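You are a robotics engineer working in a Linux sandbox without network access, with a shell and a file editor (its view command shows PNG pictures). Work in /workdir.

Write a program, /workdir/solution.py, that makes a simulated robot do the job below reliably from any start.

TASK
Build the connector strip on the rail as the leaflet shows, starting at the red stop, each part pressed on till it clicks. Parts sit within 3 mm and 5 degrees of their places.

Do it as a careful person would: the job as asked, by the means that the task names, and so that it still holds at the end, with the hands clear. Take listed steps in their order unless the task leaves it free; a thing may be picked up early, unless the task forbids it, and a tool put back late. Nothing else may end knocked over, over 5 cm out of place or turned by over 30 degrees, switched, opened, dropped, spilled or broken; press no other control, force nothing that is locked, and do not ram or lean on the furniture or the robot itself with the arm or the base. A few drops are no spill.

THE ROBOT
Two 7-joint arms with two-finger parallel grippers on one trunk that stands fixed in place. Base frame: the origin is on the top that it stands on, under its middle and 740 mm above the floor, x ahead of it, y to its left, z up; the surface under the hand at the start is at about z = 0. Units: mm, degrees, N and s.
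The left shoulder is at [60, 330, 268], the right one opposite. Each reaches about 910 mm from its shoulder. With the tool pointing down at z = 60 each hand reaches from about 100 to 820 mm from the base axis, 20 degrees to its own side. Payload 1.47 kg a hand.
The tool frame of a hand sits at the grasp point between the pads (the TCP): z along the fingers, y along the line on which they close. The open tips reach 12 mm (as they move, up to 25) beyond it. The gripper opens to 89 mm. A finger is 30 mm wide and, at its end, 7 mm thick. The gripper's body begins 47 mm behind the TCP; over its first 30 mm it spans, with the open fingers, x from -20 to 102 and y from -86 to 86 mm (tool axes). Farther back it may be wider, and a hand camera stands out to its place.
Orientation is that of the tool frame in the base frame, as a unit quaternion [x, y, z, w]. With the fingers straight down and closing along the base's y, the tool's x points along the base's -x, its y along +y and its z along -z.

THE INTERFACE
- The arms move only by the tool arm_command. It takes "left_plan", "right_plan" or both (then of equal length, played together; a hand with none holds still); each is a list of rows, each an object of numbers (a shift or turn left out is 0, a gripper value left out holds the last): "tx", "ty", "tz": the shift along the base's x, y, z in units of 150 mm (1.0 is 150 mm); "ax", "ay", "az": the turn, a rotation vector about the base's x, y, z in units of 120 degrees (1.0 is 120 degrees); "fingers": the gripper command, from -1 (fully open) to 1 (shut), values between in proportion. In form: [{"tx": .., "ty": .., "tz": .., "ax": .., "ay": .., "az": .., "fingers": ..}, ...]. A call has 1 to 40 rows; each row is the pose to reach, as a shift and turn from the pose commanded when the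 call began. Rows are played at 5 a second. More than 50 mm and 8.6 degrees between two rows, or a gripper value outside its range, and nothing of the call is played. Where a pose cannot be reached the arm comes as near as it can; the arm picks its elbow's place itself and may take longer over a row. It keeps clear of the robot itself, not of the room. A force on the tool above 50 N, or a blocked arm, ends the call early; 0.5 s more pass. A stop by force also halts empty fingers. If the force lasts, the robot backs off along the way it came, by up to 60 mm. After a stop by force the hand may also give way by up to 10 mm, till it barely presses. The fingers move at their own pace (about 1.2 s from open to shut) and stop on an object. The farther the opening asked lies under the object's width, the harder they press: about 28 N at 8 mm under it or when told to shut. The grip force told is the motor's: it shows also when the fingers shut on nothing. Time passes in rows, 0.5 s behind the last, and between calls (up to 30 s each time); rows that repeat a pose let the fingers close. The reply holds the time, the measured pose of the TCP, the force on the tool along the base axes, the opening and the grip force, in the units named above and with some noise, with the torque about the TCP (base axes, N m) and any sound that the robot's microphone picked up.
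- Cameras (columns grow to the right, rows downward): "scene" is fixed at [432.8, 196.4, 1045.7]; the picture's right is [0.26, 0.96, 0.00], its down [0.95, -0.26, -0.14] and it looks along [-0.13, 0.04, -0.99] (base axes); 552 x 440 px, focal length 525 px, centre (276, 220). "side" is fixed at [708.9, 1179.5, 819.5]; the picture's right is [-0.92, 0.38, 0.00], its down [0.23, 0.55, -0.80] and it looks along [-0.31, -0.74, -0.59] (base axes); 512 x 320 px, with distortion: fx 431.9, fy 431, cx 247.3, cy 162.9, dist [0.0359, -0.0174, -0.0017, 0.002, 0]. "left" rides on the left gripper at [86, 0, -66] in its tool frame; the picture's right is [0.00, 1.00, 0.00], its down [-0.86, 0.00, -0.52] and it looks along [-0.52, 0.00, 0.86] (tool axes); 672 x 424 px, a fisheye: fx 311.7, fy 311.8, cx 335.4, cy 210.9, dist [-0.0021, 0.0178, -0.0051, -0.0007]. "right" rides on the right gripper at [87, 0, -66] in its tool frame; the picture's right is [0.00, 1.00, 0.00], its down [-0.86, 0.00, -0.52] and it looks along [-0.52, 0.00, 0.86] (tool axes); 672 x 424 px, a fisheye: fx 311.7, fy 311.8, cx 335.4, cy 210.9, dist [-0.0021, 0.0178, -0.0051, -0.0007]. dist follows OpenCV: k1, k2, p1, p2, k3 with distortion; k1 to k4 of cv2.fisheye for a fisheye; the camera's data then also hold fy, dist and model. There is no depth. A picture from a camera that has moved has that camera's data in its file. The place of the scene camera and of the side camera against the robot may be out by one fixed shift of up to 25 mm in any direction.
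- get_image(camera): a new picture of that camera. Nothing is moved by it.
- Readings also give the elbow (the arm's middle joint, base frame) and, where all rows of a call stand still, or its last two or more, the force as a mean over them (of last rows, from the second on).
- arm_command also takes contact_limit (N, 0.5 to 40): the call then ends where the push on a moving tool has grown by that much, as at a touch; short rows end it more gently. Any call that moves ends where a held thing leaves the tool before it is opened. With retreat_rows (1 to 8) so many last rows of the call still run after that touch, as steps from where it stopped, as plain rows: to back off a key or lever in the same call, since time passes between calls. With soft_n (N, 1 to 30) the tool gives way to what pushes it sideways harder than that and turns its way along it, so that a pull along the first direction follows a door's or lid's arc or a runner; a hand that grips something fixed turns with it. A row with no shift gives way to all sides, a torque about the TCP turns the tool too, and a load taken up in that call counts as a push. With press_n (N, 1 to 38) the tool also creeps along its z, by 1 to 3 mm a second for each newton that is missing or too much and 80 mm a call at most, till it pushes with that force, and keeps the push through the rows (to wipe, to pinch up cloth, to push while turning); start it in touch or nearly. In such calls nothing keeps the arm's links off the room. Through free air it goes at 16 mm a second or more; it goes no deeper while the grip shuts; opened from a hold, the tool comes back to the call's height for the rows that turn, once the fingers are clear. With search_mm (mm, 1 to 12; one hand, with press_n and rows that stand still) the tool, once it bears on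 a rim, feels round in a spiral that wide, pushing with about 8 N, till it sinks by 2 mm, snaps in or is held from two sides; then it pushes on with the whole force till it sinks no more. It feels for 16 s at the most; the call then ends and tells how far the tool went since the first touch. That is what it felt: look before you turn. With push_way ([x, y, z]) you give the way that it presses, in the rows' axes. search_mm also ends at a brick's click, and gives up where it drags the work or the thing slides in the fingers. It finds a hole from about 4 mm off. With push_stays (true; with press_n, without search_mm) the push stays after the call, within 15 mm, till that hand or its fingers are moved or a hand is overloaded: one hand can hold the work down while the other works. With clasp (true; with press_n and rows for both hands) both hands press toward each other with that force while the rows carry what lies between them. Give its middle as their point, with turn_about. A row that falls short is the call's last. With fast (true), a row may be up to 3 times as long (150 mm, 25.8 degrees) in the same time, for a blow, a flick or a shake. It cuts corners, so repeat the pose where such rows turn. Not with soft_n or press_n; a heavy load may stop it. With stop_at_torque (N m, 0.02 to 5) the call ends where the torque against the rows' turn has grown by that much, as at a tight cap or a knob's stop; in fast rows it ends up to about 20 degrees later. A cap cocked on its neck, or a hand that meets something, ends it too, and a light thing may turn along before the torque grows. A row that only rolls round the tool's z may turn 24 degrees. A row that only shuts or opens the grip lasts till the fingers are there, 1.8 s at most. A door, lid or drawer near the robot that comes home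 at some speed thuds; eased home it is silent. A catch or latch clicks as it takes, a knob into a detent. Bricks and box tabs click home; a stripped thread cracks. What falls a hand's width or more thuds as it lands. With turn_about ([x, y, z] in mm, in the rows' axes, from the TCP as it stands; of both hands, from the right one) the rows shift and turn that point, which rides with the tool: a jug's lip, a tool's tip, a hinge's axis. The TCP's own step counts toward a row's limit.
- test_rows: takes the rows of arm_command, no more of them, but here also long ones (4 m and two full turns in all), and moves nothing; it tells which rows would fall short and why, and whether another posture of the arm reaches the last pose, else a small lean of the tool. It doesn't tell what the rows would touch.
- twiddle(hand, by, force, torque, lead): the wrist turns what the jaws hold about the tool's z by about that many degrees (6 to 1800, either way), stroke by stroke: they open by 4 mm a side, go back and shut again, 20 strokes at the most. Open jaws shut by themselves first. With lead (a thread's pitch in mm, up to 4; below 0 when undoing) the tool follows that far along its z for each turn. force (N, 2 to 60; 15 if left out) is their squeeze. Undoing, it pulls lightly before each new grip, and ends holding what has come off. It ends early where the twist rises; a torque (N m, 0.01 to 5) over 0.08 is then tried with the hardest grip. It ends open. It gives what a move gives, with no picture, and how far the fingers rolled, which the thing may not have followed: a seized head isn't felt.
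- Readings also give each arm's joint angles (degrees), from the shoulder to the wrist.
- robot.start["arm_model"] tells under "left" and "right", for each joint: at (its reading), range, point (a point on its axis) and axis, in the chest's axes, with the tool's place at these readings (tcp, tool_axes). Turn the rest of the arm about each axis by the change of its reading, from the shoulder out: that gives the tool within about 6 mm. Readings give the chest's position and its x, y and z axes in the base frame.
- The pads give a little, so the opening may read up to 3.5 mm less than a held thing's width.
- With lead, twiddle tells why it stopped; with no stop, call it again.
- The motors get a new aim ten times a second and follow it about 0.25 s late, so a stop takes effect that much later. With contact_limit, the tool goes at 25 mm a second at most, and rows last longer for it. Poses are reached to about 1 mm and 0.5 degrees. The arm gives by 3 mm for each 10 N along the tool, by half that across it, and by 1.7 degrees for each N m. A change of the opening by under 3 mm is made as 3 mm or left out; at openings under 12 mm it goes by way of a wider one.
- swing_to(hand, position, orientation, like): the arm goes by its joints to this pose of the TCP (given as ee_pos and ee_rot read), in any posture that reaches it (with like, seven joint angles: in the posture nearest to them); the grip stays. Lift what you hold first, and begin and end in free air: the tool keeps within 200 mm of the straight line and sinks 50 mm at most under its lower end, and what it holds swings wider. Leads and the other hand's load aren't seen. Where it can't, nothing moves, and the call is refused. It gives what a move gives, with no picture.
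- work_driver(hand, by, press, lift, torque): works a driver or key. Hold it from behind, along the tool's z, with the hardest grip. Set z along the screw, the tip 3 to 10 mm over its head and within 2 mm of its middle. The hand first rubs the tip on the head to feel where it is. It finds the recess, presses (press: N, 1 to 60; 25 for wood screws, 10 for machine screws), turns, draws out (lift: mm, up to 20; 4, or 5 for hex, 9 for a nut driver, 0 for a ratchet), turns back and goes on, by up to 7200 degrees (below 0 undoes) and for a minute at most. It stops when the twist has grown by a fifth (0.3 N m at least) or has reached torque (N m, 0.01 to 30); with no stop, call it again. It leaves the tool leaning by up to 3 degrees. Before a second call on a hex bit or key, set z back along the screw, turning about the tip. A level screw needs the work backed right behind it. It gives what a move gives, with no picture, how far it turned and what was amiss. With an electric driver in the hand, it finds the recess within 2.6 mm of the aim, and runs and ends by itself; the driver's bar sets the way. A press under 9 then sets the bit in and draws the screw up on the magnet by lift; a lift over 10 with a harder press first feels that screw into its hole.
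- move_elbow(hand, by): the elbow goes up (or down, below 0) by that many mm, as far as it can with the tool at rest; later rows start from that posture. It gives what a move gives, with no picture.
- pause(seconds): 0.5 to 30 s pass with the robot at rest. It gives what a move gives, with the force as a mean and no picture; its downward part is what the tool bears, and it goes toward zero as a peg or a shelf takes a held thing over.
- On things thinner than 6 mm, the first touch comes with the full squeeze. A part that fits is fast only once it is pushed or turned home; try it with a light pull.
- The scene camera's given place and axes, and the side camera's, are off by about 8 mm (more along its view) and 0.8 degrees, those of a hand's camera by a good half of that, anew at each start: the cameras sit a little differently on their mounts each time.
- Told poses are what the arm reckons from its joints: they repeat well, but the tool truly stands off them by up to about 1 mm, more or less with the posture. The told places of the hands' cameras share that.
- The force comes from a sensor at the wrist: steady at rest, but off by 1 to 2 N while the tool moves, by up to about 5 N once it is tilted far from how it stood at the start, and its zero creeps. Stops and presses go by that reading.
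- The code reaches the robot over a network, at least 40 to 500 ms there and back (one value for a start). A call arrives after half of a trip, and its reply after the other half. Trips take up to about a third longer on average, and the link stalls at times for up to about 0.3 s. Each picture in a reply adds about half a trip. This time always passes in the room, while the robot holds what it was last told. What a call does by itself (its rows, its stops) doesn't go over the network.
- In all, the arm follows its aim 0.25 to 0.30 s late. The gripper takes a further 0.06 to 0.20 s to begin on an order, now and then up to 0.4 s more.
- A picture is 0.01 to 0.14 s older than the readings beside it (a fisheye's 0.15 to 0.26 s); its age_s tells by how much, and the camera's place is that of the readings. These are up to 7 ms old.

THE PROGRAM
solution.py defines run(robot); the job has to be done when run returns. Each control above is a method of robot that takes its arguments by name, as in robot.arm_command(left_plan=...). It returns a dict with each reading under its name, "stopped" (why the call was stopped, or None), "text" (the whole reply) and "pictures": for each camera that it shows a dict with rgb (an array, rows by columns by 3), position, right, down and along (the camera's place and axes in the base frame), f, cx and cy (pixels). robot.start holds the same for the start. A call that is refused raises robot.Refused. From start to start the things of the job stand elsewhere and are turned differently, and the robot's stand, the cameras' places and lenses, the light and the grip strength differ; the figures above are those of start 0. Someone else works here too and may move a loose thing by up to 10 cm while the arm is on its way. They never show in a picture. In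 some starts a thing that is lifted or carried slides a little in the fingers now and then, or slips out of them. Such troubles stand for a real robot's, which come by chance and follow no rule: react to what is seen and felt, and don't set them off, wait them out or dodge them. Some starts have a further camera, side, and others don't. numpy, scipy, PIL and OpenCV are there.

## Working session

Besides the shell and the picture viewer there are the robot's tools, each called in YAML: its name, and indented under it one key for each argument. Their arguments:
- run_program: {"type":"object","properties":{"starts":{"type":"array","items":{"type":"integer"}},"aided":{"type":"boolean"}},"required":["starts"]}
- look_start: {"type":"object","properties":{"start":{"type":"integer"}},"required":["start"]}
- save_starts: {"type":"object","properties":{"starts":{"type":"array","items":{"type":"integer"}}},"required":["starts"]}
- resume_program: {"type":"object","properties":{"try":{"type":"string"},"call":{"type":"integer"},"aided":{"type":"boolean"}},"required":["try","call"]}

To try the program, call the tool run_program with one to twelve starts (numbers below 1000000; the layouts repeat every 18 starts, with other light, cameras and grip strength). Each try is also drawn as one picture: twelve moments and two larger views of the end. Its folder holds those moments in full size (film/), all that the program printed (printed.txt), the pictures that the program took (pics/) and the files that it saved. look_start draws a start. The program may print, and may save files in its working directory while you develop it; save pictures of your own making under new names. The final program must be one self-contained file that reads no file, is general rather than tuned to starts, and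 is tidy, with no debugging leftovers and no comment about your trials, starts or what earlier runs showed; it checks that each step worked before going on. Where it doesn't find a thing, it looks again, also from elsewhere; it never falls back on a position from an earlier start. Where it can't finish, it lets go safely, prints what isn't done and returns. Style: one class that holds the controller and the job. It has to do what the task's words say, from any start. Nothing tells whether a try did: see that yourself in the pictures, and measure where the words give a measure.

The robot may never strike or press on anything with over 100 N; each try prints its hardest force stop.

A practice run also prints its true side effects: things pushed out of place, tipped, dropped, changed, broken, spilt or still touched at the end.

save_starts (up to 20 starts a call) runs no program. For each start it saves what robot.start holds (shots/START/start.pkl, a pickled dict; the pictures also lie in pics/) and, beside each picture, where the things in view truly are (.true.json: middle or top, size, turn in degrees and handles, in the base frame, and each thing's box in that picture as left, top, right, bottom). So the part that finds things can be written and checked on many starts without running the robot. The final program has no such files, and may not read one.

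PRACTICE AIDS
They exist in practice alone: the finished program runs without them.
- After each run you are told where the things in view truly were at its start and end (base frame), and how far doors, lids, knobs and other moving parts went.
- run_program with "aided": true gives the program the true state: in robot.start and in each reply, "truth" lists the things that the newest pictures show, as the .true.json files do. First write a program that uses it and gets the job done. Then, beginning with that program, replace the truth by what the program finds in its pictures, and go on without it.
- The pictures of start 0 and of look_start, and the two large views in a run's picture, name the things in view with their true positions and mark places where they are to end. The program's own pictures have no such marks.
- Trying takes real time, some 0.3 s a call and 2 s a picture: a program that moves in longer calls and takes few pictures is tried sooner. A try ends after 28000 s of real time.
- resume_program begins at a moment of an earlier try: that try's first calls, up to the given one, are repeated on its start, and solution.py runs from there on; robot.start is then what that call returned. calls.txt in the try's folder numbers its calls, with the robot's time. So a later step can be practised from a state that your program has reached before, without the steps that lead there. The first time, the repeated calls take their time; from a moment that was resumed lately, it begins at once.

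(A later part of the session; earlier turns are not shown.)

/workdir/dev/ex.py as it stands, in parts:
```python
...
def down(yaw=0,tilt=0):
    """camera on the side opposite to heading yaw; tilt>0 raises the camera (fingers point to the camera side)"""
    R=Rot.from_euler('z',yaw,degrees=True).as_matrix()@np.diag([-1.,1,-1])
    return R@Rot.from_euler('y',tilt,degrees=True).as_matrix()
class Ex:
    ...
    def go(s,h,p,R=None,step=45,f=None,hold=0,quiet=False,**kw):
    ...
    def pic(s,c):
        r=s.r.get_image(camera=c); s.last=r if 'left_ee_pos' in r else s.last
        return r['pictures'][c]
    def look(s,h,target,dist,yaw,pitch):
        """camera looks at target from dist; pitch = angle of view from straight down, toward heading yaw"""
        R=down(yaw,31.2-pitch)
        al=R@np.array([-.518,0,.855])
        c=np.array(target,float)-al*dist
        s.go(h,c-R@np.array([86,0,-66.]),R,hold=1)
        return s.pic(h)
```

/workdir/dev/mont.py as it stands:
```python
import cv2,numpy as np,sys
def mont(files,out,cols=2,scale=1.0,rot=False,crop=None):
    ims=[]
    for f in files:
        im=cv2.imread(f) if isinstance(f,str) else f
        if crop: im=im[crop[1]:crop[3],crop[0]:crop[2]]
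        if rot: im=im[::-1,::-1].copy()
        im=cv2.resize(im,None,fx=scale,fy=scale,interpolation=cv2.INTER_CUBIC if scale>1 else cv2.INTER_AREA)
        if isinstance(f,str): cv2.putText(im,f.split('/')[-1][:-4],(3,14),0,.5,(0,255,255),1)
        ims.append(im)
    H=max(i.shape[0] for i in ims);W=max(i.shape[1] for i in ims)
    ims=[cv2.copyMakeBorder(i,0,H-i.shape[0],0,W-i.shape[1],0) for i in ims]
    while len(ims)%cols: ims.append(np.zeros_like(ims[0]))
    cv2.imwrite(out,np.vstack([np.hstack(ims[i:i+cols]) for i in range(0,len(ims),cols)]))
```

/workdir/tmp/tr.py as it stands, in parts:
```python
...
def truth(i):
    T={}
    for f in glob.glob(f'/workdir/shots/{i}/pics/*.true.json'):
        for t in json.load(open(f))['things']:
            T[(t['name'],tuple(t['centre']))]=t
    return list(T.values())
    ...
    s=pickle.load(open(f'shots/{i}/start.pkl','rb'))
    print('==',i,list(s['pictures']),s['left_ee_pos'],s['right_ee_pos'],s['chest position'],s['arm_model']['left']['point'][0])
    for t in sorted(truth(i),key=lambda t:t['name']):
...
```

View /workdir/tmp/a.png

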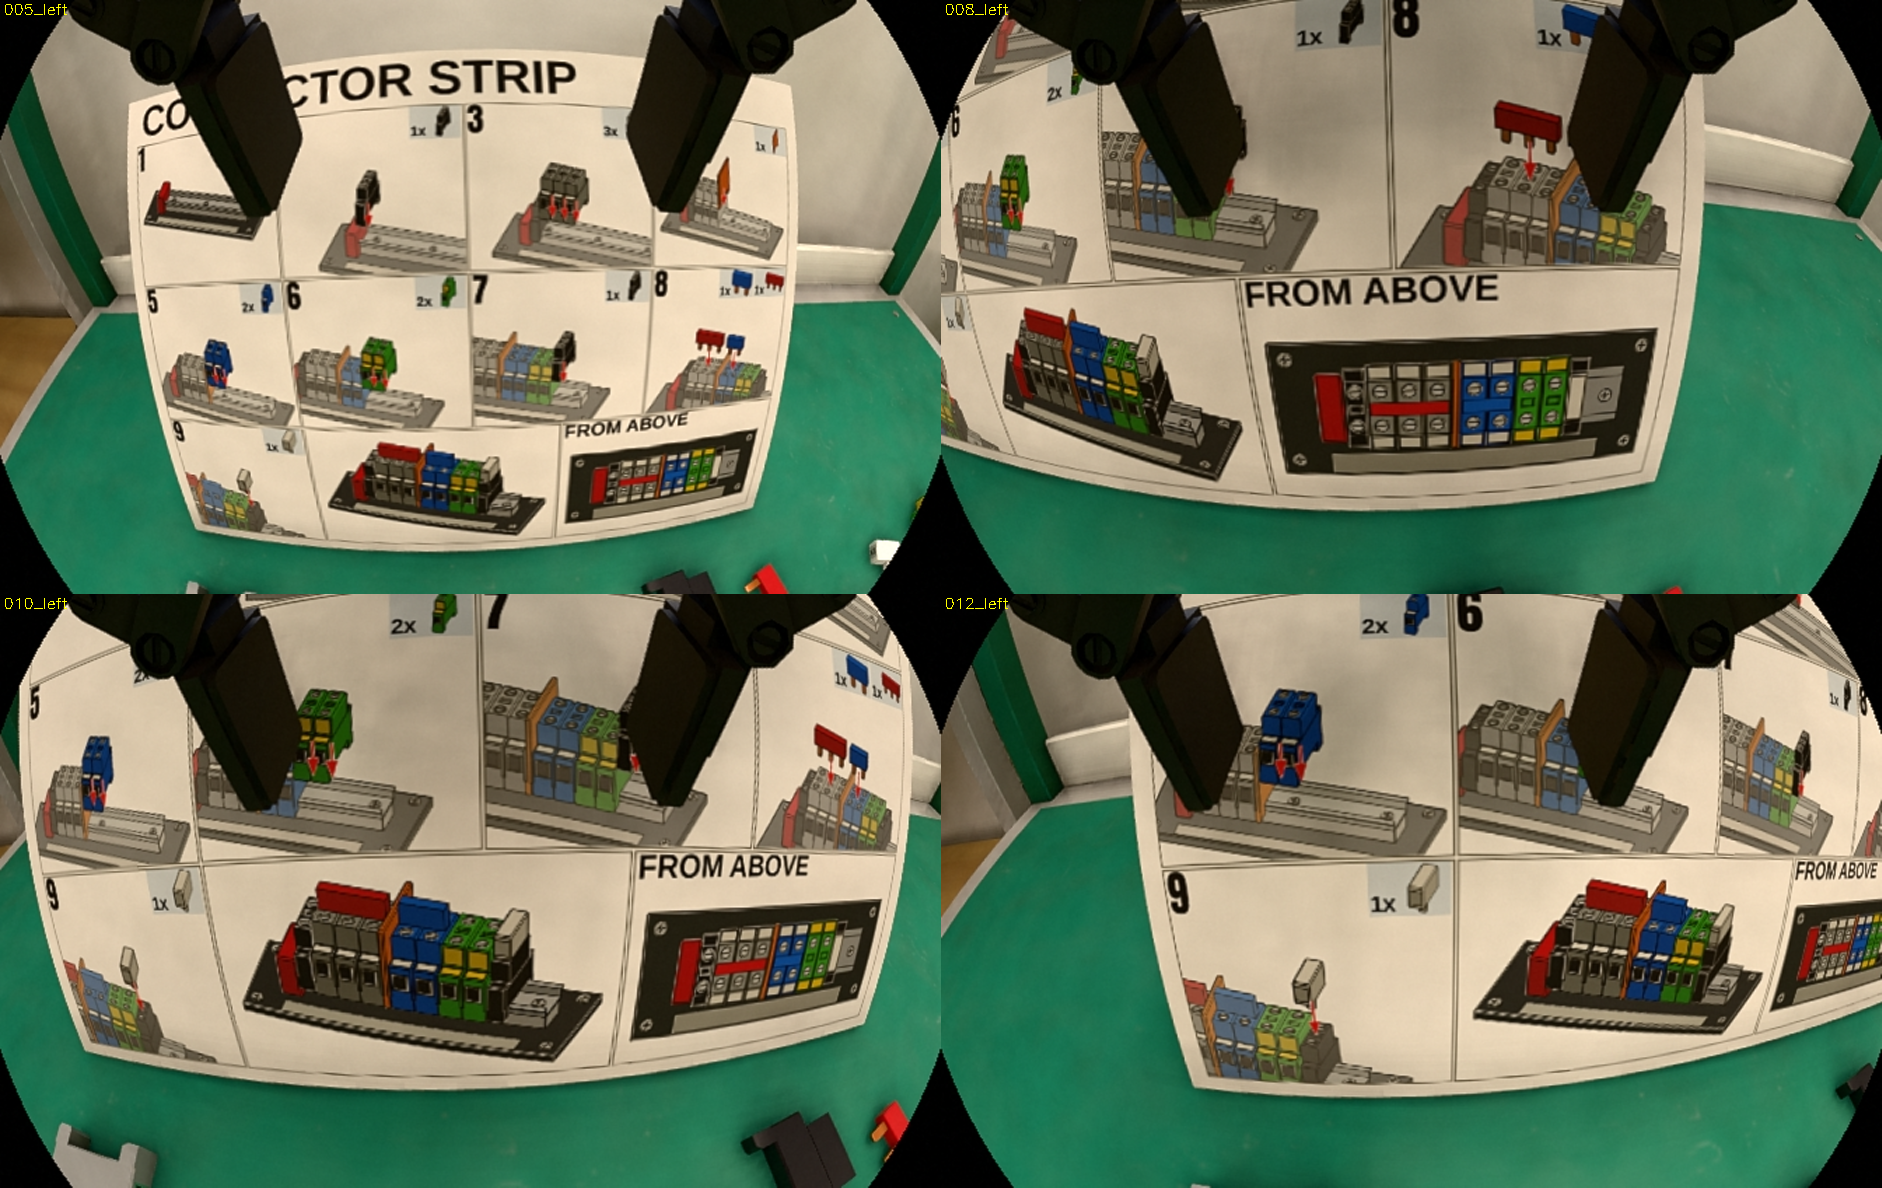

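View /workdir/tmp/b.png

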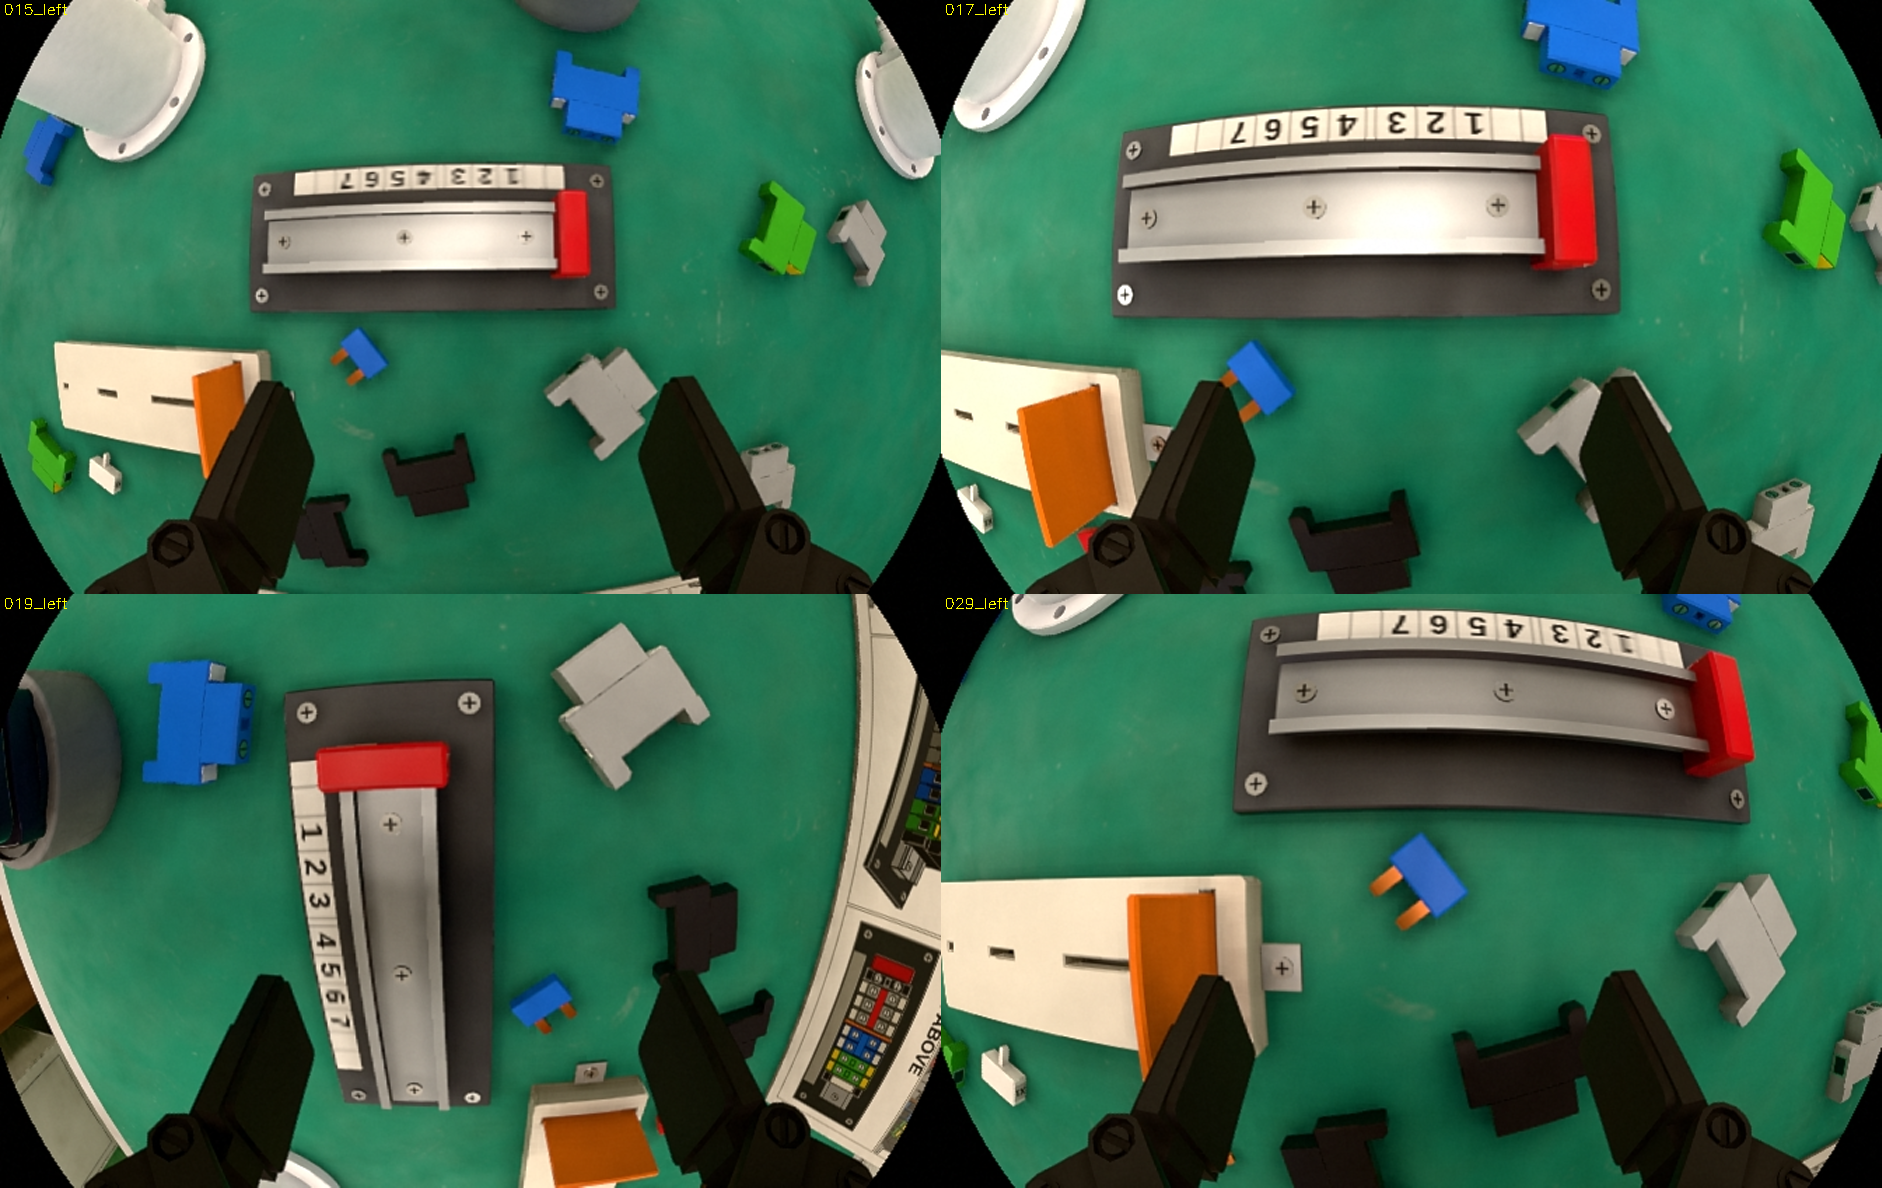

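View /workdir/tmp/c.png

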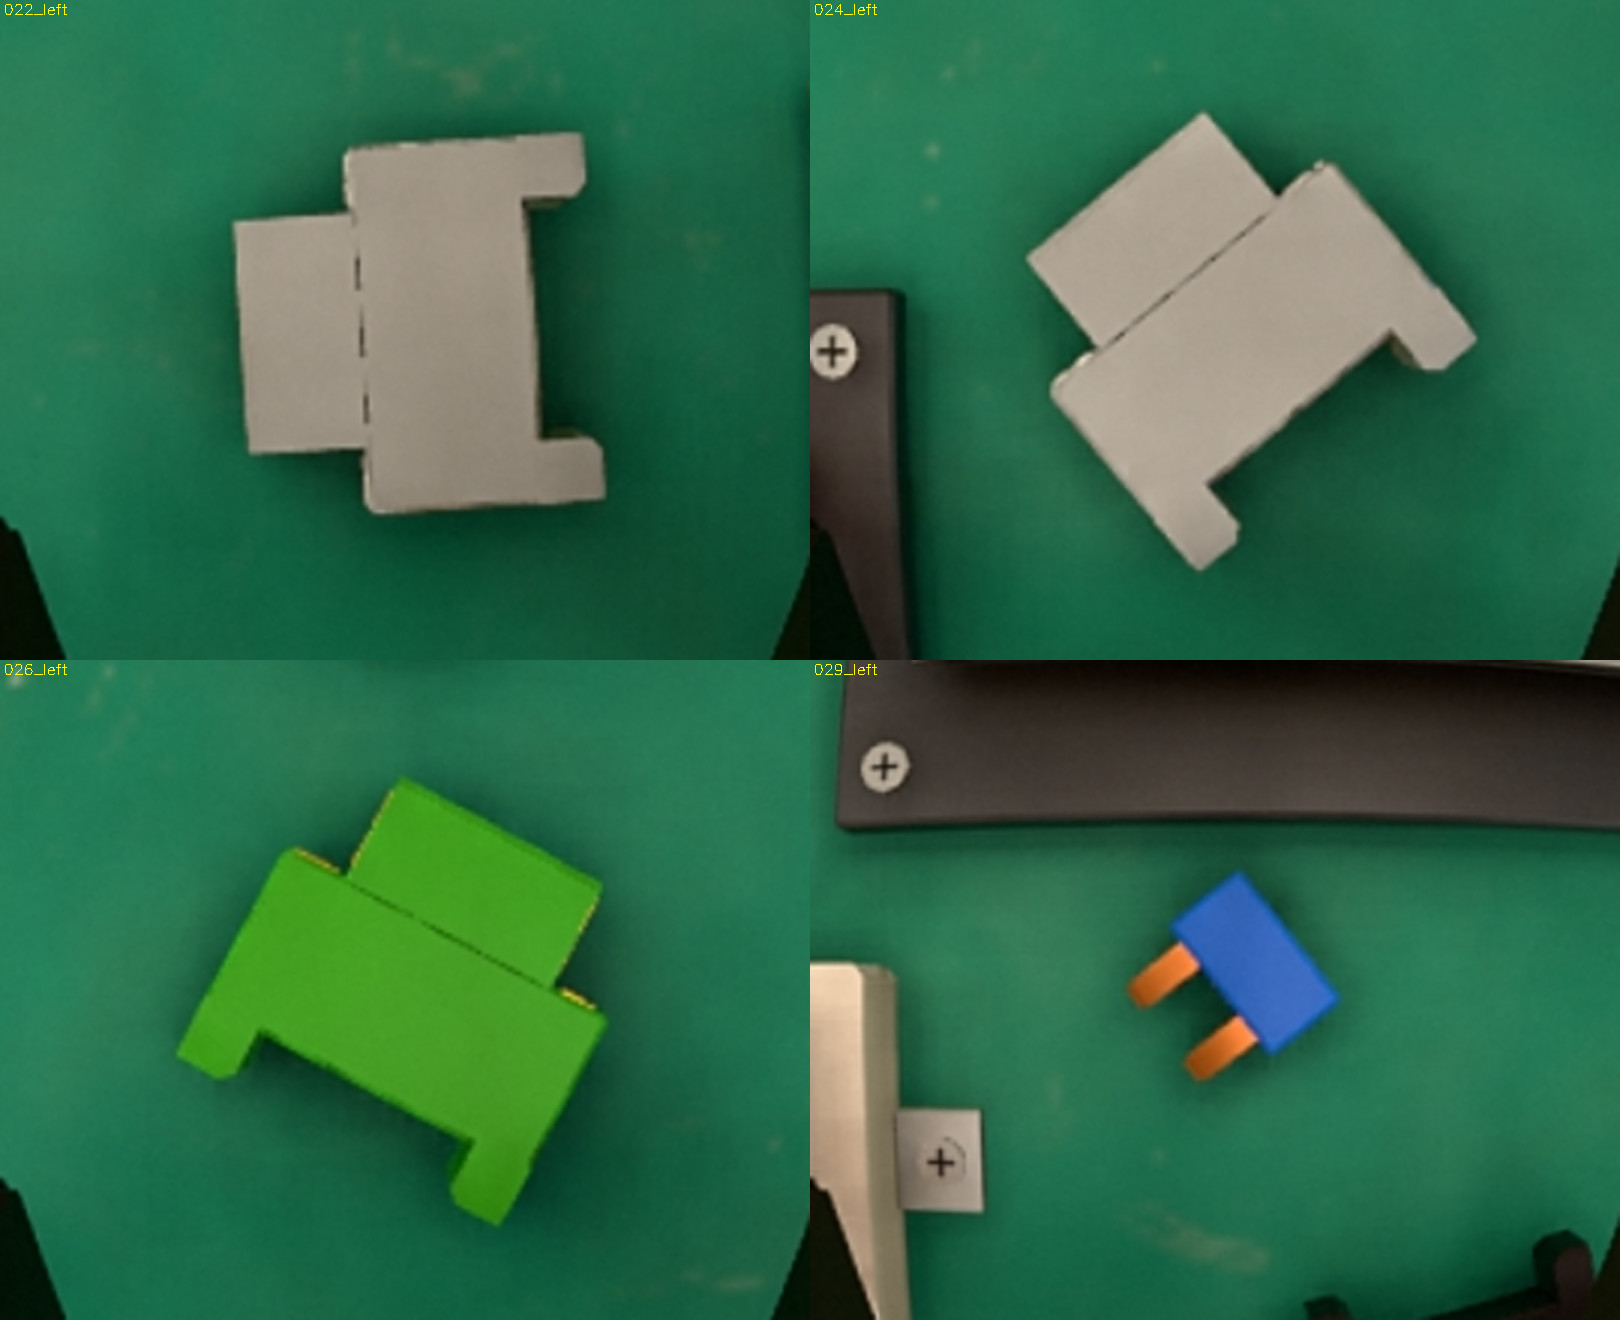

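```bash
cd /workdir; cat > dev/cam.py <<'E'
import numpy as np, cv2, json
class Cam:
    def __init__(s,d,rgb=None):
        s.p=np.array(d['position'],float); R=np.column_stack([d['right'],d['down'],d['along']]).astype(float)
        u,_,v=np.linalg.svd(R); s.R=u@v
        s.fx=d['f']; s.fy=d.get('fy',d['f']); s.cx=d['cx']; s.cy=d['cy']; s.k=np.array(d.get('dist',[0]*5),float); s.model=d.get('model','pin')
        s.rgb=d.get('rgb',rgb)
    @staticmethod
    def load(f):
        f=f[:-4] if f.endswith('.png') else f
        return Cam(json.load(open(f+'.json')),cv2.imread(f+'.png')[:,:,::-1].copy())
    def proj(s,P):
        q=(np.asarray(P,float)-s.p)@s.R
        if s.model=='fisheye':
            r=np.hypot(q[...,0],q[...,1])+1e-12; t=np.arctan2(r,q[...,2]); t2=t*t;k=s.k
            m=t*(1+t2*(k[0]+t2*(k[1]+t2*(k[2]+t2*k[3]))))/r
            x,y=q[...,0]*m,q[...,1]*m
        else:
            x,y=q[...,0]/q[...,2],q[...,1]/q[...,2]; k=s.k; r2=x*x+y*y; g=1+r2*(k[0]+r2*(k[1]+r2*k[4]))
            x,y=x*g+2*k[2]*x*y+k[3]*(r2+2*x*x),y*g+k[2]*(r2+2*y*y)+2*k[3]*x*y
        return np.stack([s.cx+s.fx*x,s.cy+s.fy*y],-1)
    def ray(s,uv):
        uv=np.asarray(uv,float); x=(uv[...,0]-s.cx)/s.fx; y=(uv[...,1]-s.cy)/s.fy
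        if s.model=='fisheye':
            td=np.hypot(x,y)+1e-12; t=td.copy();k=s.k
            for _ in range(8):
                t2=t*t; t=td/(1+t2*(k[0]+t2*(k[1]+t2*(k[2]+t2*k[3]))))
            q=np.stack([x/td*np.sin(t),y/td*np.sin(t),np.cos(t)],-1)
        else:
            q=np.stack([x,y,np.ones_like(x)],-1); q/=np.linalg.norm(q,axis=-1,keepdims=True)
        return q@s.R.T
    def hit(s,uv,z):
        d=s.ray(uv); return s.p+d*((z-s.p[2])/d[...,2])[...,None]
    def ortho(s,o,ex,ey,w,h,res):
        """image of plane centred at o; columns along ex, rows along ey"""
        a=(np.arange(int(w/res))+.5)*res-w/2; b=(np.arange(int(h/res))+.5)*res-h/2
        P=np.array(o,float)+a[None,:,None]*np.array(ex,float)+b[:,None,None]*np.array(ey,float)
        uv=s.proj(P).astype(np.float32)
        return cv2.remap(s.rgb,uv[...,0],uv[...,1],cv2.INTER_CUBIC)
def grid(im,res,step=5,lab=10):
    im=im.copy(); H,W=im.shape[:2]; ov=im.copy()
    for ax,N in((0,W),(1,H)):
        n=int(N*res/2/step)
        for i in range(-n,n+1):
            c=int(round(N/2+i*step/res-.5))
            if ax==0: cv2.line(ov,(c,0),(c,H),(255,255,0),1)
            else: cv2.line(ov,(0,c),(W,c),(255,255,0),1)
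    im=cv2.addWeighted(im,.75,ov,.25,0)
    for ax,N in((0,W),(1,H)):
        n=int(N*res/2/lab)
        for i in range(-n,n+1):
            c=int(round(N/2+i*lab/res-.5))
            cv2.putText(im,str(i*lab),(c-8,10) if ax==0 else (0,c+4),0,.38,(255,255,255),1)
    return im
E
cat > tmp/lf.py <<'E'
import sys; sys.path[:0]=['dev','tmp']
from cam import *; from mont import *; from tr import truth
ims=[]
for i in range(18):
    t=[t for t in truth(i) if t['name']=='leaflet'][0]
    a=np.radians(t['yaw']); ex=np.array([np.cos(a),np.sin(a),0]); back=np.array([-np.sin(a),np.cos(a),0])
    lean=np.radians(28)
    up=back*np.sin(lean)+np.array([0,0,np.cos(lean)])
    o=np.array([*t['centre'][:2],0])-back*96+up*70
    best=None
    for c in('left','right'):
        C=Cam.load(f'shots/{i}/pics/000_{c}'); d=np.linalg.norm(C.p-o)
        if best is None or d<best[0]: best=(d,C)
    ims.append(best[1].ortho(o,ex,-up,440,150,.8)[:,:,::-1].copy())
mont(ims,'tmp/a.png',3)
E
python3 tmp/lf.py
```

```text
(no output)
```

View /workdir/tmp/a.png

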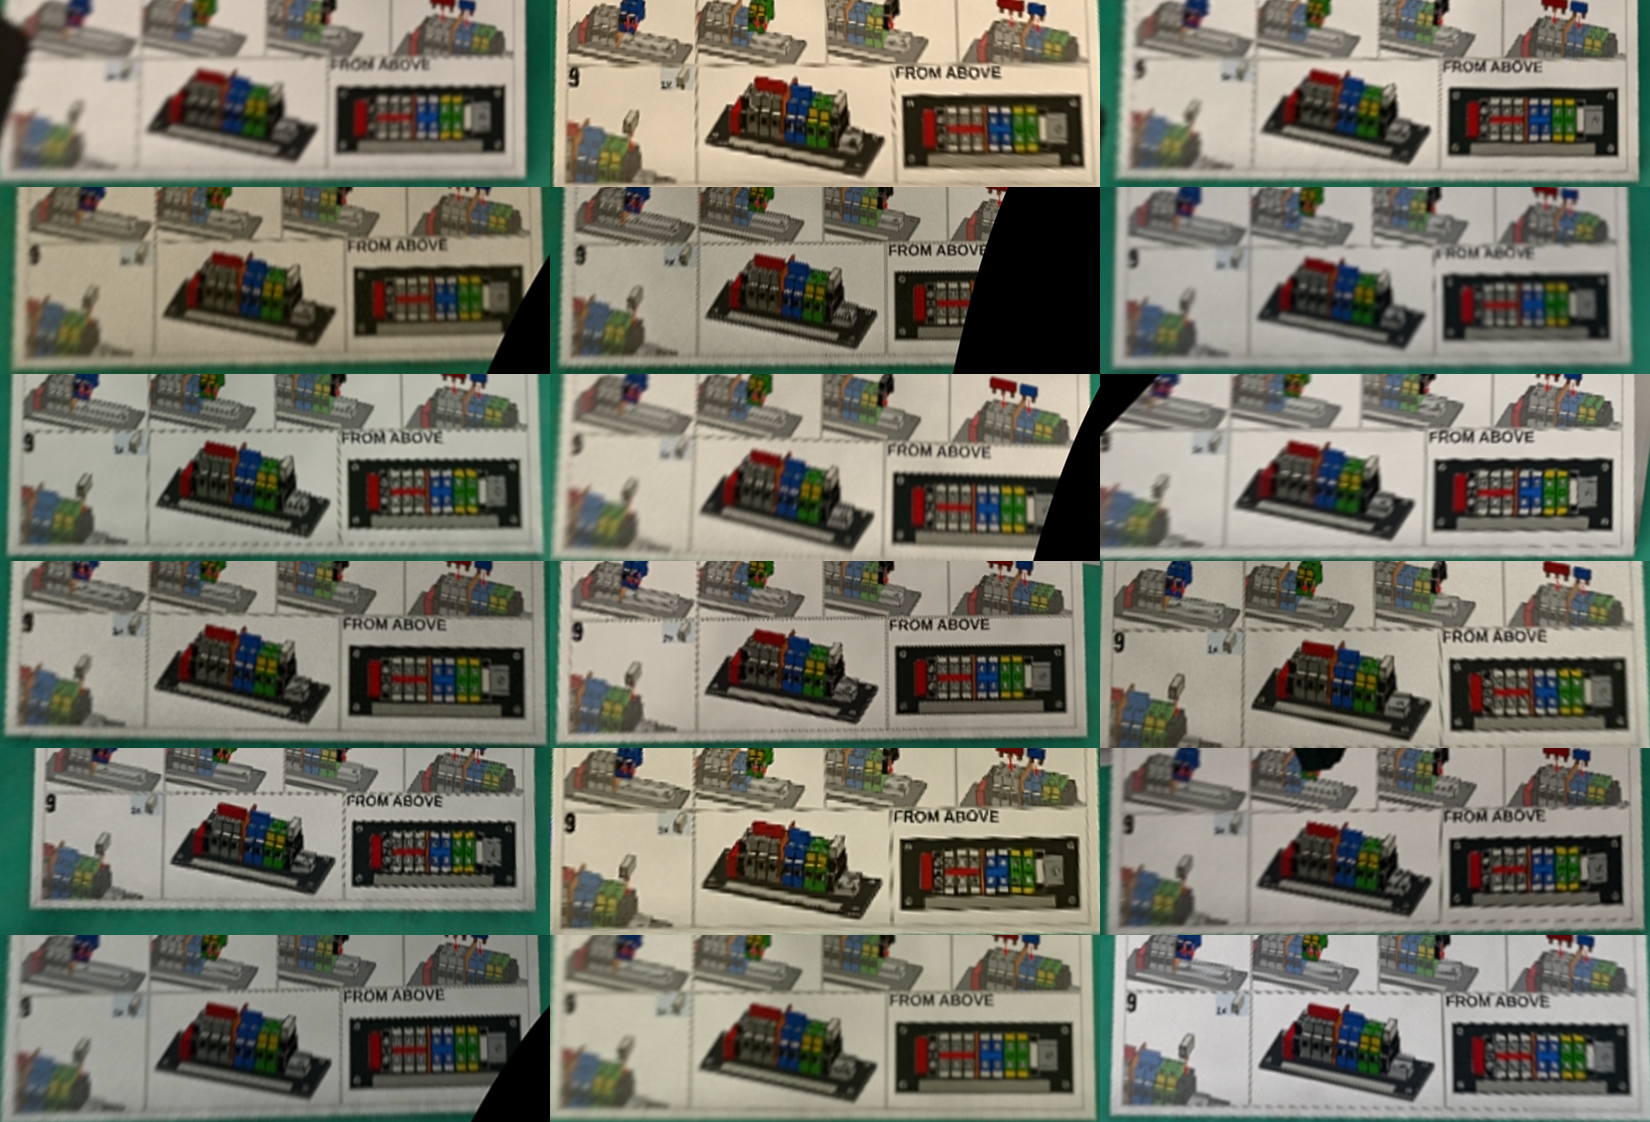

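```bash
cd /workdir; cat > solution.py <<'E'
import sys; sys.path.insert(0,'/workdir/dev')
from ex import *
def run(robot):
    e=Ex(robot); L='left'
    e.go(L,[330,9,330])
    e.go('right',[300,-520,330])
    e.look(L,[222,-75,10],230,0,0)
    e.look(L,[222,-75,10],230,-60,10)
    e.look(L,[222,-75,10],230,-120,10)
    e.look(L,[222,-75,10],230,-180,10)
    e.look(L,[222,-40,10],170,-180,45)
    e.look(L,[293,-215,34],190,-90,50)
    e.look(L,[369,-238,4],170,-90,0)
    e.look(L,[360,-365,4],170,-90,0)
    e.look(L,[335,-99,4],150,-90,0)
    e.go(L,[250,-20,150],down(-90))
    e.look(L,[335,-99,6],170,-77+0,50)
    e.go(L,[200,50,150],down(-90))
    e.look(L,[105,3,6],160,-190,50)
    e.go(L,[200,50,150],down(-90))
    # finger length at several openings
    e.go(L,[270,120,60],down(-90))
    for op in(88.8,70,54,42,34,20,8,0):
        e.go(L,[270,230,32],f=1-2*op/88.8,hold=6)
        r=e.go(L,[270,230,0],contact_limit=3,step=1.5)
        r=robot.pause(seconds=0.5); print(op,r['left_ee_pos'],r['left_wrist_force'],r['left_opening'])
        e.go(L,[270,230,32],quiet=True)
        e.pic(L)
    for p in([222,-75],[222+15,-75],[222,2],[222+30,-75],[293,-290]):
        e.go(L,[*e.cmd[L][0][:2],110],down(-90),quiet=True)
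        e.go(L,[*p,110],down(-90),quiet=True)
        e.go(L,[*p,75],down(-90),hold=2)
        r=e.go(L,[*p,20],contact_limit=3,step=1.5)
        r=robot.pause(seconds=0.5); print(p,r['left_ee_pos'],r['left_wrist_force'],r['left_opening'])
        e.pic(L)
    e.go(L,[*e.cmd[L][0][:2],110],down(-90),quiet=True)
E
```

```text
(no output)
```

run_program:
  starts: [1]

```text
start 1: the program crashed; ended at 38 s after 30 calls; force stops 0; side effects: none; picture: runs/004_start1/film.png
truly, at the start (base frame, mm): end clamp middle [380.0, -171.0, 6.0], turned -80.0 degrees; phase terminal middle [362.0, 132.0, 8.0], turned -177.0 degrees; phase terminal middle [288.0, 4.0, 8.0], turned 129.0 degrees; phase terminal middle [185.0, 231.0, 8.0], turned 136.0 degrees; partition plate middle [293.0, -215.0, 34.0], turned -90.0 degrees; neutral terminal middle [92.0, -445.0, 8.0], turned -119.0 degrees; neutral terminal middle [105.0, 3.0, 8.0], turned -10.0 degrees; earth terminal middle [187.0, 138.0, 8.0], turned 61.0 degrees; earth terminal middle [366.0, -446.0, 8.0], turned -31.0 degrees; end clamp middle [335.0, -99.0, 6.0], turned 13.0 degrees; plug-in bridge middle [369.0, -238.0, 4.0], turned 17.0 degrees; plug-in bridge middle [263.0, -142.0, 4.0], turned -142.0 degrees; marker tag middle [360.0, -365.0, 6.0], turned 158.0 degrees; leaflet middle [532.0, -34.0, 133.0], turned -88.0 degrees
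truly, at the end (base frame, mm): end clamp middle [380.0, -171.0, 6.0], turned -80.0 degrees; phase terminal middle [362.0, 132.0, 8.0], turned -177.0 degrees; phase terminal middle [288.0, 4.0, 8.0], turned 129.0 degrees; phase terminal middle [185.0, 231.0, 8.0], turned 136.0 degrees; partition plate middle [293.0, -215.0, 34.0], turned -90.0 degrees; neutral terminal middle [92.0, -445.0, 8.0], turned -119.0 degrees; neutral terminal middle [105.0, 3.0, 8.0], turned -10.0 degrees; earth terminal middle [187.0, 138.0, 8.0], turned 61.0 degrees; earth terminal middle [366.0, -446.0, 8.0], turned -31.0 degrees; end clamp middle [335.0, -99.0, 6.0], turned 13.0 degrees; plug-in bridge middle [369.0, -238.0, 4.0], turned 17.0 degrees; plug-in bridge middle [263.0, -142.0, 4.0], turned -142.0 degrees; marker tag middle [360.0, -365.0, 6.0], turned 158.0 degrees; leaflet middle [532.0, -34.0, 133.0], turned -88.0 degrees
ar: 141 N', 'stops so far: 1']
go left [200  50 150] -> [200.1  50.  149.9] ang err 0.18 F [0.2, 0.0, -0.3] T [0.01, 0.05, 0.0] op 88.9 t 29.8  ["left joints allow a turn about the tool's z of: [30.0, -360.0]", 'hardest press of base, trunk or arm so far: 141 N', 'stops so far: 1']
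go left [124.6  -0.4  74. ] -> [174.7  33.9 126.2] ang err 69.06 F [0.1, 0.1, 0.0] T [-0.01, 0.02, 0.0] op 88.9 t 31.5  ['left hand out of reach, approached as far as the arm can: row 5 (row 5: joint 2, 7 at its end (1 is at the shoulder); short by 8.0 mm and 7.0 degrees)', "left joints allow a turn about the tool's z of: [0.0, -360.0]", 'hardest press of base, trunk or arm so far: 141 N', 'stops so far: 1']
go left [200  50 150] -> [250.8  84.5 202.6] ang err 69.47 F [-0.1, 0.0, 0.0] T [0.0, -0.02, 0.0] op 88.9 t 34.7  ["left joints allow a turn about the tool's z of: [100.0, -300.0]", 'hardest press of base, trunk or arm so far: 141 N', 'stops so far: 1']
go left [270 120  60] -> [320.3 154.9 112.2] ang err 69.37 F [0.0, -0.1, 0.1] T [0.01, -0.01, 0.0] op 88.9 t 36.1  ["left joints allow a turn about the tool's z of: [70.0, -310.0]", 'hardest press of base, trunk or arm so far: 141 N', 'stops so far: 1']
go left [270 230  32] -> [319.3 177.2 104.6] ang err 68.93 F [0.1, -0.2, -0.3] T [0.03, 0.0, 0.0] op 88.9 t 38.2 stopped in row 3 (left hand): the arm was blocked (upper arm on something outside); the commanded pose is now the measured one ["left joints allow a turn about the tool's z of: [70.0, -310.0]", 'the left upper arm leant on something, up to 121 N', 'hardest press of base, trunk or arm so far: 141 N', 'stops so far: 2', 'stopped in row 3 (left hand): the arm was blocked (upper arm on something outside); the commanded pose is now the measured one']
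Traceback (most recent call last):
  File "solution.py", line 25, in run
    r=e.go(L,[270,230,0],contact_limit=3,step=1.5)
  File "/workdir/dev/ex.py", line 30, in go
    s.last=s.r.arm_command(**{h+'_plan':rows},**kw)
           ~~~~~~~~~~~~~~~^^^^^^^^^^^^^^^^^^^^^^^^^
Refused: the rows must be a list of 1 to 40 entries
```

```bash
cd /workdir; cut -c1-420 runs/004_start1/printed.txt | head -14; ls runs/004_start1/pics/*.png
```

```text
go left [330   9 330] -> [330.1   9.1 329.8] ang err 0.00 F [0.1, 0.0, -0.2] T [-0.01, 0.01, 0.0] op 88.9 t 2.0  ["left joints allow a turn about the tool's z of: [40.0, -350.0]"]
go right [ 300 -520  330] -> [ 300.6 -518.3  330.2] ang err 0.11 F [0.2, 0.2, 0.3] T [-0.04, 0.03, 0.0] op 88.9 t 4.6  ["right joints allow a turn about the tool's z of: [360.0, -40.0]"]
go left [261.3 -75.  138.9] -> [262.1 -75.1 139.2] ang err 0.23 F [0.0, -0.1, 0.0] T [0.01, 0.01, -0.01] op 88.9 t 6.4  ["left joints allow a turn about the tool's z of: [40.0, -320.0]"]
go left [230.2 -89.2 143.8] -> [230.6 -88.7 143.3] ang err 0.14 F [0.0, -0.1, -0.1] T [0.01, 0.0, -0.01] op 88.9 t 8.8  ["left joints allow a turn about the tool's z of: [10.0, -350.0]"]
go left [213.8 -89.2 143.8] -> [213.1 -89.7 143.8] ang err 0.23 F [0.1, 0.0, -0.2] T [0.01, 0.01, 0.0] op 88.9 t 12.1  ["left joints allow a turn about the tool's z of: [0.0, -360.0]"]
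go left [205.7 -75.  143.8] -> [214.2 -88.5 143.6] ang err 58.81 F [-0.1, 0.0, -0.2] T [0.01, -0.02, -0.01] op 88.9 t 13.8  ['left hand out of reach, approached as far as the arm can: row 1 (row 1: joint 7 at its end (1 is at the shoulder); short by 2.0 mm and 6.0 degrees)', "left joints allow a turn about the tool's z of: [0.0, -350.0]"]
go left [242.9 -40.   86.6] -> [214.4 -87.6 142.1] ang err 67.40 F [-0.1, -0.2, 0.1] T [0.02, -0.02, 0.0] op 88.9 t 14.6  ['left hand out of reach, approached as far as the arm can: row 1 (row 1: joint 7 at its end (1 is at the shoulder); short by 13.0 mm and 7.0 degrees)', "left joints allow a turn about the tool's z of: [0.0, -350.0]"]
go left [ 293.  -172.2  121.3] -> [ 265.  -219.5  176.4] ang err 67.60 F [0.1, 0.0, -0.6] T [0.0, 0.04, 0.0] op 88.9 t 17.9  ["left joints allow a turn about the tool's z of: [60.0, -280.0]"]
go left [ 369.  -277.3   72.9] -> [ 278.8 -238.5  167.8] ang err 59.02 F [0.0, -0.3, -0.3] T [0.05, 0.03, -0.01] op 88.9 t 19.1  ['left hand out of reach, approached as far as the arm can: row 2 (row 2: the arm is stretched; short by 14.0 mm and 5.0 degrees)', "left joints allow a turn about the tool's z of: [50.0, -310.0]"]
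go left [ 360.  -404.3   72.9] -> [ 277.4 -242.7  167.7] ang err 58.99 F [0.0, 0.1, -0.1] T [-0.02, 0.01, 0.01] op 88.9 t 20.8  ['left hand out of reach, approached as far as the arm can: row 1 (row 1: the arm is stretched; short by 39.0 mm and 0.0 degrees)', "left joints allow a turn about the tool's z of: [50.0, -300.0]"]
go left [ 335.  -138.3   52.9] -> [253.8  23.5 148.1] ang err 59.02 F [0.0, -0.3, -0.1] T [0.04, 0.0, -0.02] op 88.9 t 23.9  ["left joints allow a turn about the tool's z of: [80.0, -330.0]"]
go left [250 -20 150] -> [179.1 120.3 229.3] ang err 57.62 F [-0.2, -0.2, 0.2] T [0.01, -0.03, 0.01] op 88.9 t 25.8 stopped in row 4 (left hand): the arm was blocked (upper arm on something outside); the commanded pose is now the measured one ["left joints allow a turn about the tool's z of: [80.0, -350.0]", 'the left upper arm leant on something, up to 162 N', 'hardest press of base, trunk or arm so far: 141 N', 'st
go left [328.8 -72.2  80.5] -> [328.5 -72.6  80.4] ang err 0.23 F [0.1, 0.1, 0.0] T [-0.03, 0.01, 0.01] op 88.9 t 28.0  ["left joints allow a turn about the tool's z of: [20.0, -330.0]", 'the left upper arm leant on something, up to 50 N', 'hardest press of base, trunk or arm so far: 141 N', 'stops so far: 1']
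go left [200  50 150] -> [200.1  50.  149.9] ang err 0.18 F [0.2, 0.0, -0.3] T [0.01, 0.05, 0.0] op 88.9 t 29.8  ["left joints allow a turn about the tool's z of: [30.0, -360.0]", 'hardest press of base, trunk or arm so far: 141 N', 'stops so far: 1']
runs/004_start1/pics/000_left.png
runs/004_start1/pics/000_right.png
runs/004_start1/pics/000_scene.png
runs/004_start1/pics/000_side.png
runs/004_start1/pics/005_left.png
runs/004_start1/pics/007_left.png
runs/004_start1/pics/010_left.png
runs/004_start1/pics/012_left.png
runs/004_start1/pics/014_left.png
runs/004_start1/pics/017_left.png
runs/004_start1/pics/019_left.png
runs/004_start1/pics/021_left.png
runs/004_start1/pics/024_left.png
runs/004_start1/pics/027_left.png
runs/004_start1/pics/031_left.png
```

View /workdir/runs/004_start1/film.png

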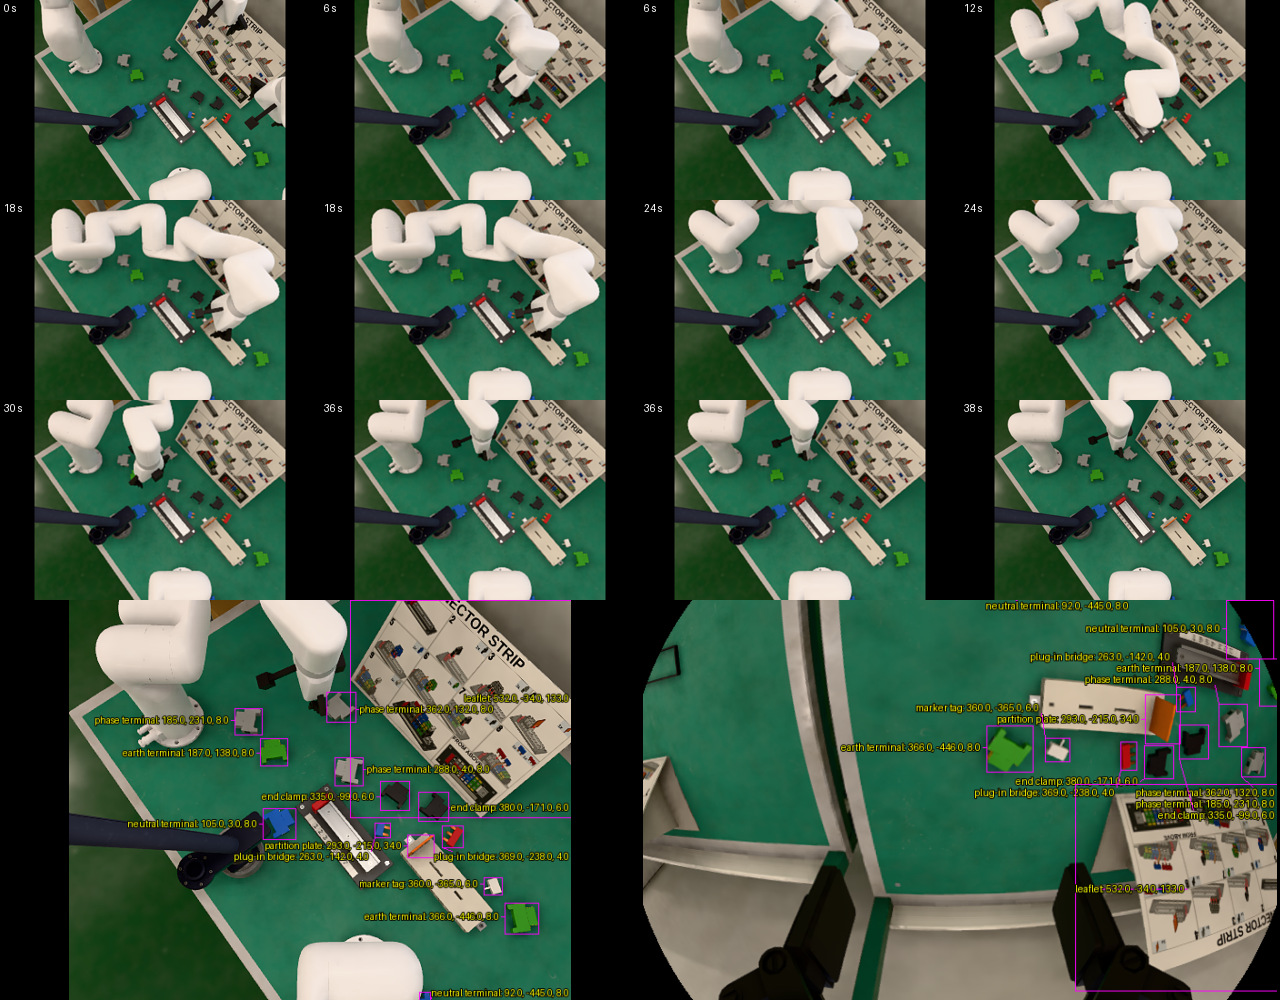

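```bash
cd /workdir; python3 -c "
import sys; sys.path.insert(0,'dev')
from mont import *
mont([f'shots/{i}/pics/000_side.png' for i in(1,2,3,5,6,8,10,11,14,15,16,17)],'tmp/a.png',3,1.1)
"; ls runs/004_start1/film
```

```text
00_0s.png
01_6s.png
02_6s.png
03_12s.png
04_18s.png
05_18s.png
06_24s.png
07_24s.png
08_30s.png
09_36s.png
10_36s.png
11_38s.png
```

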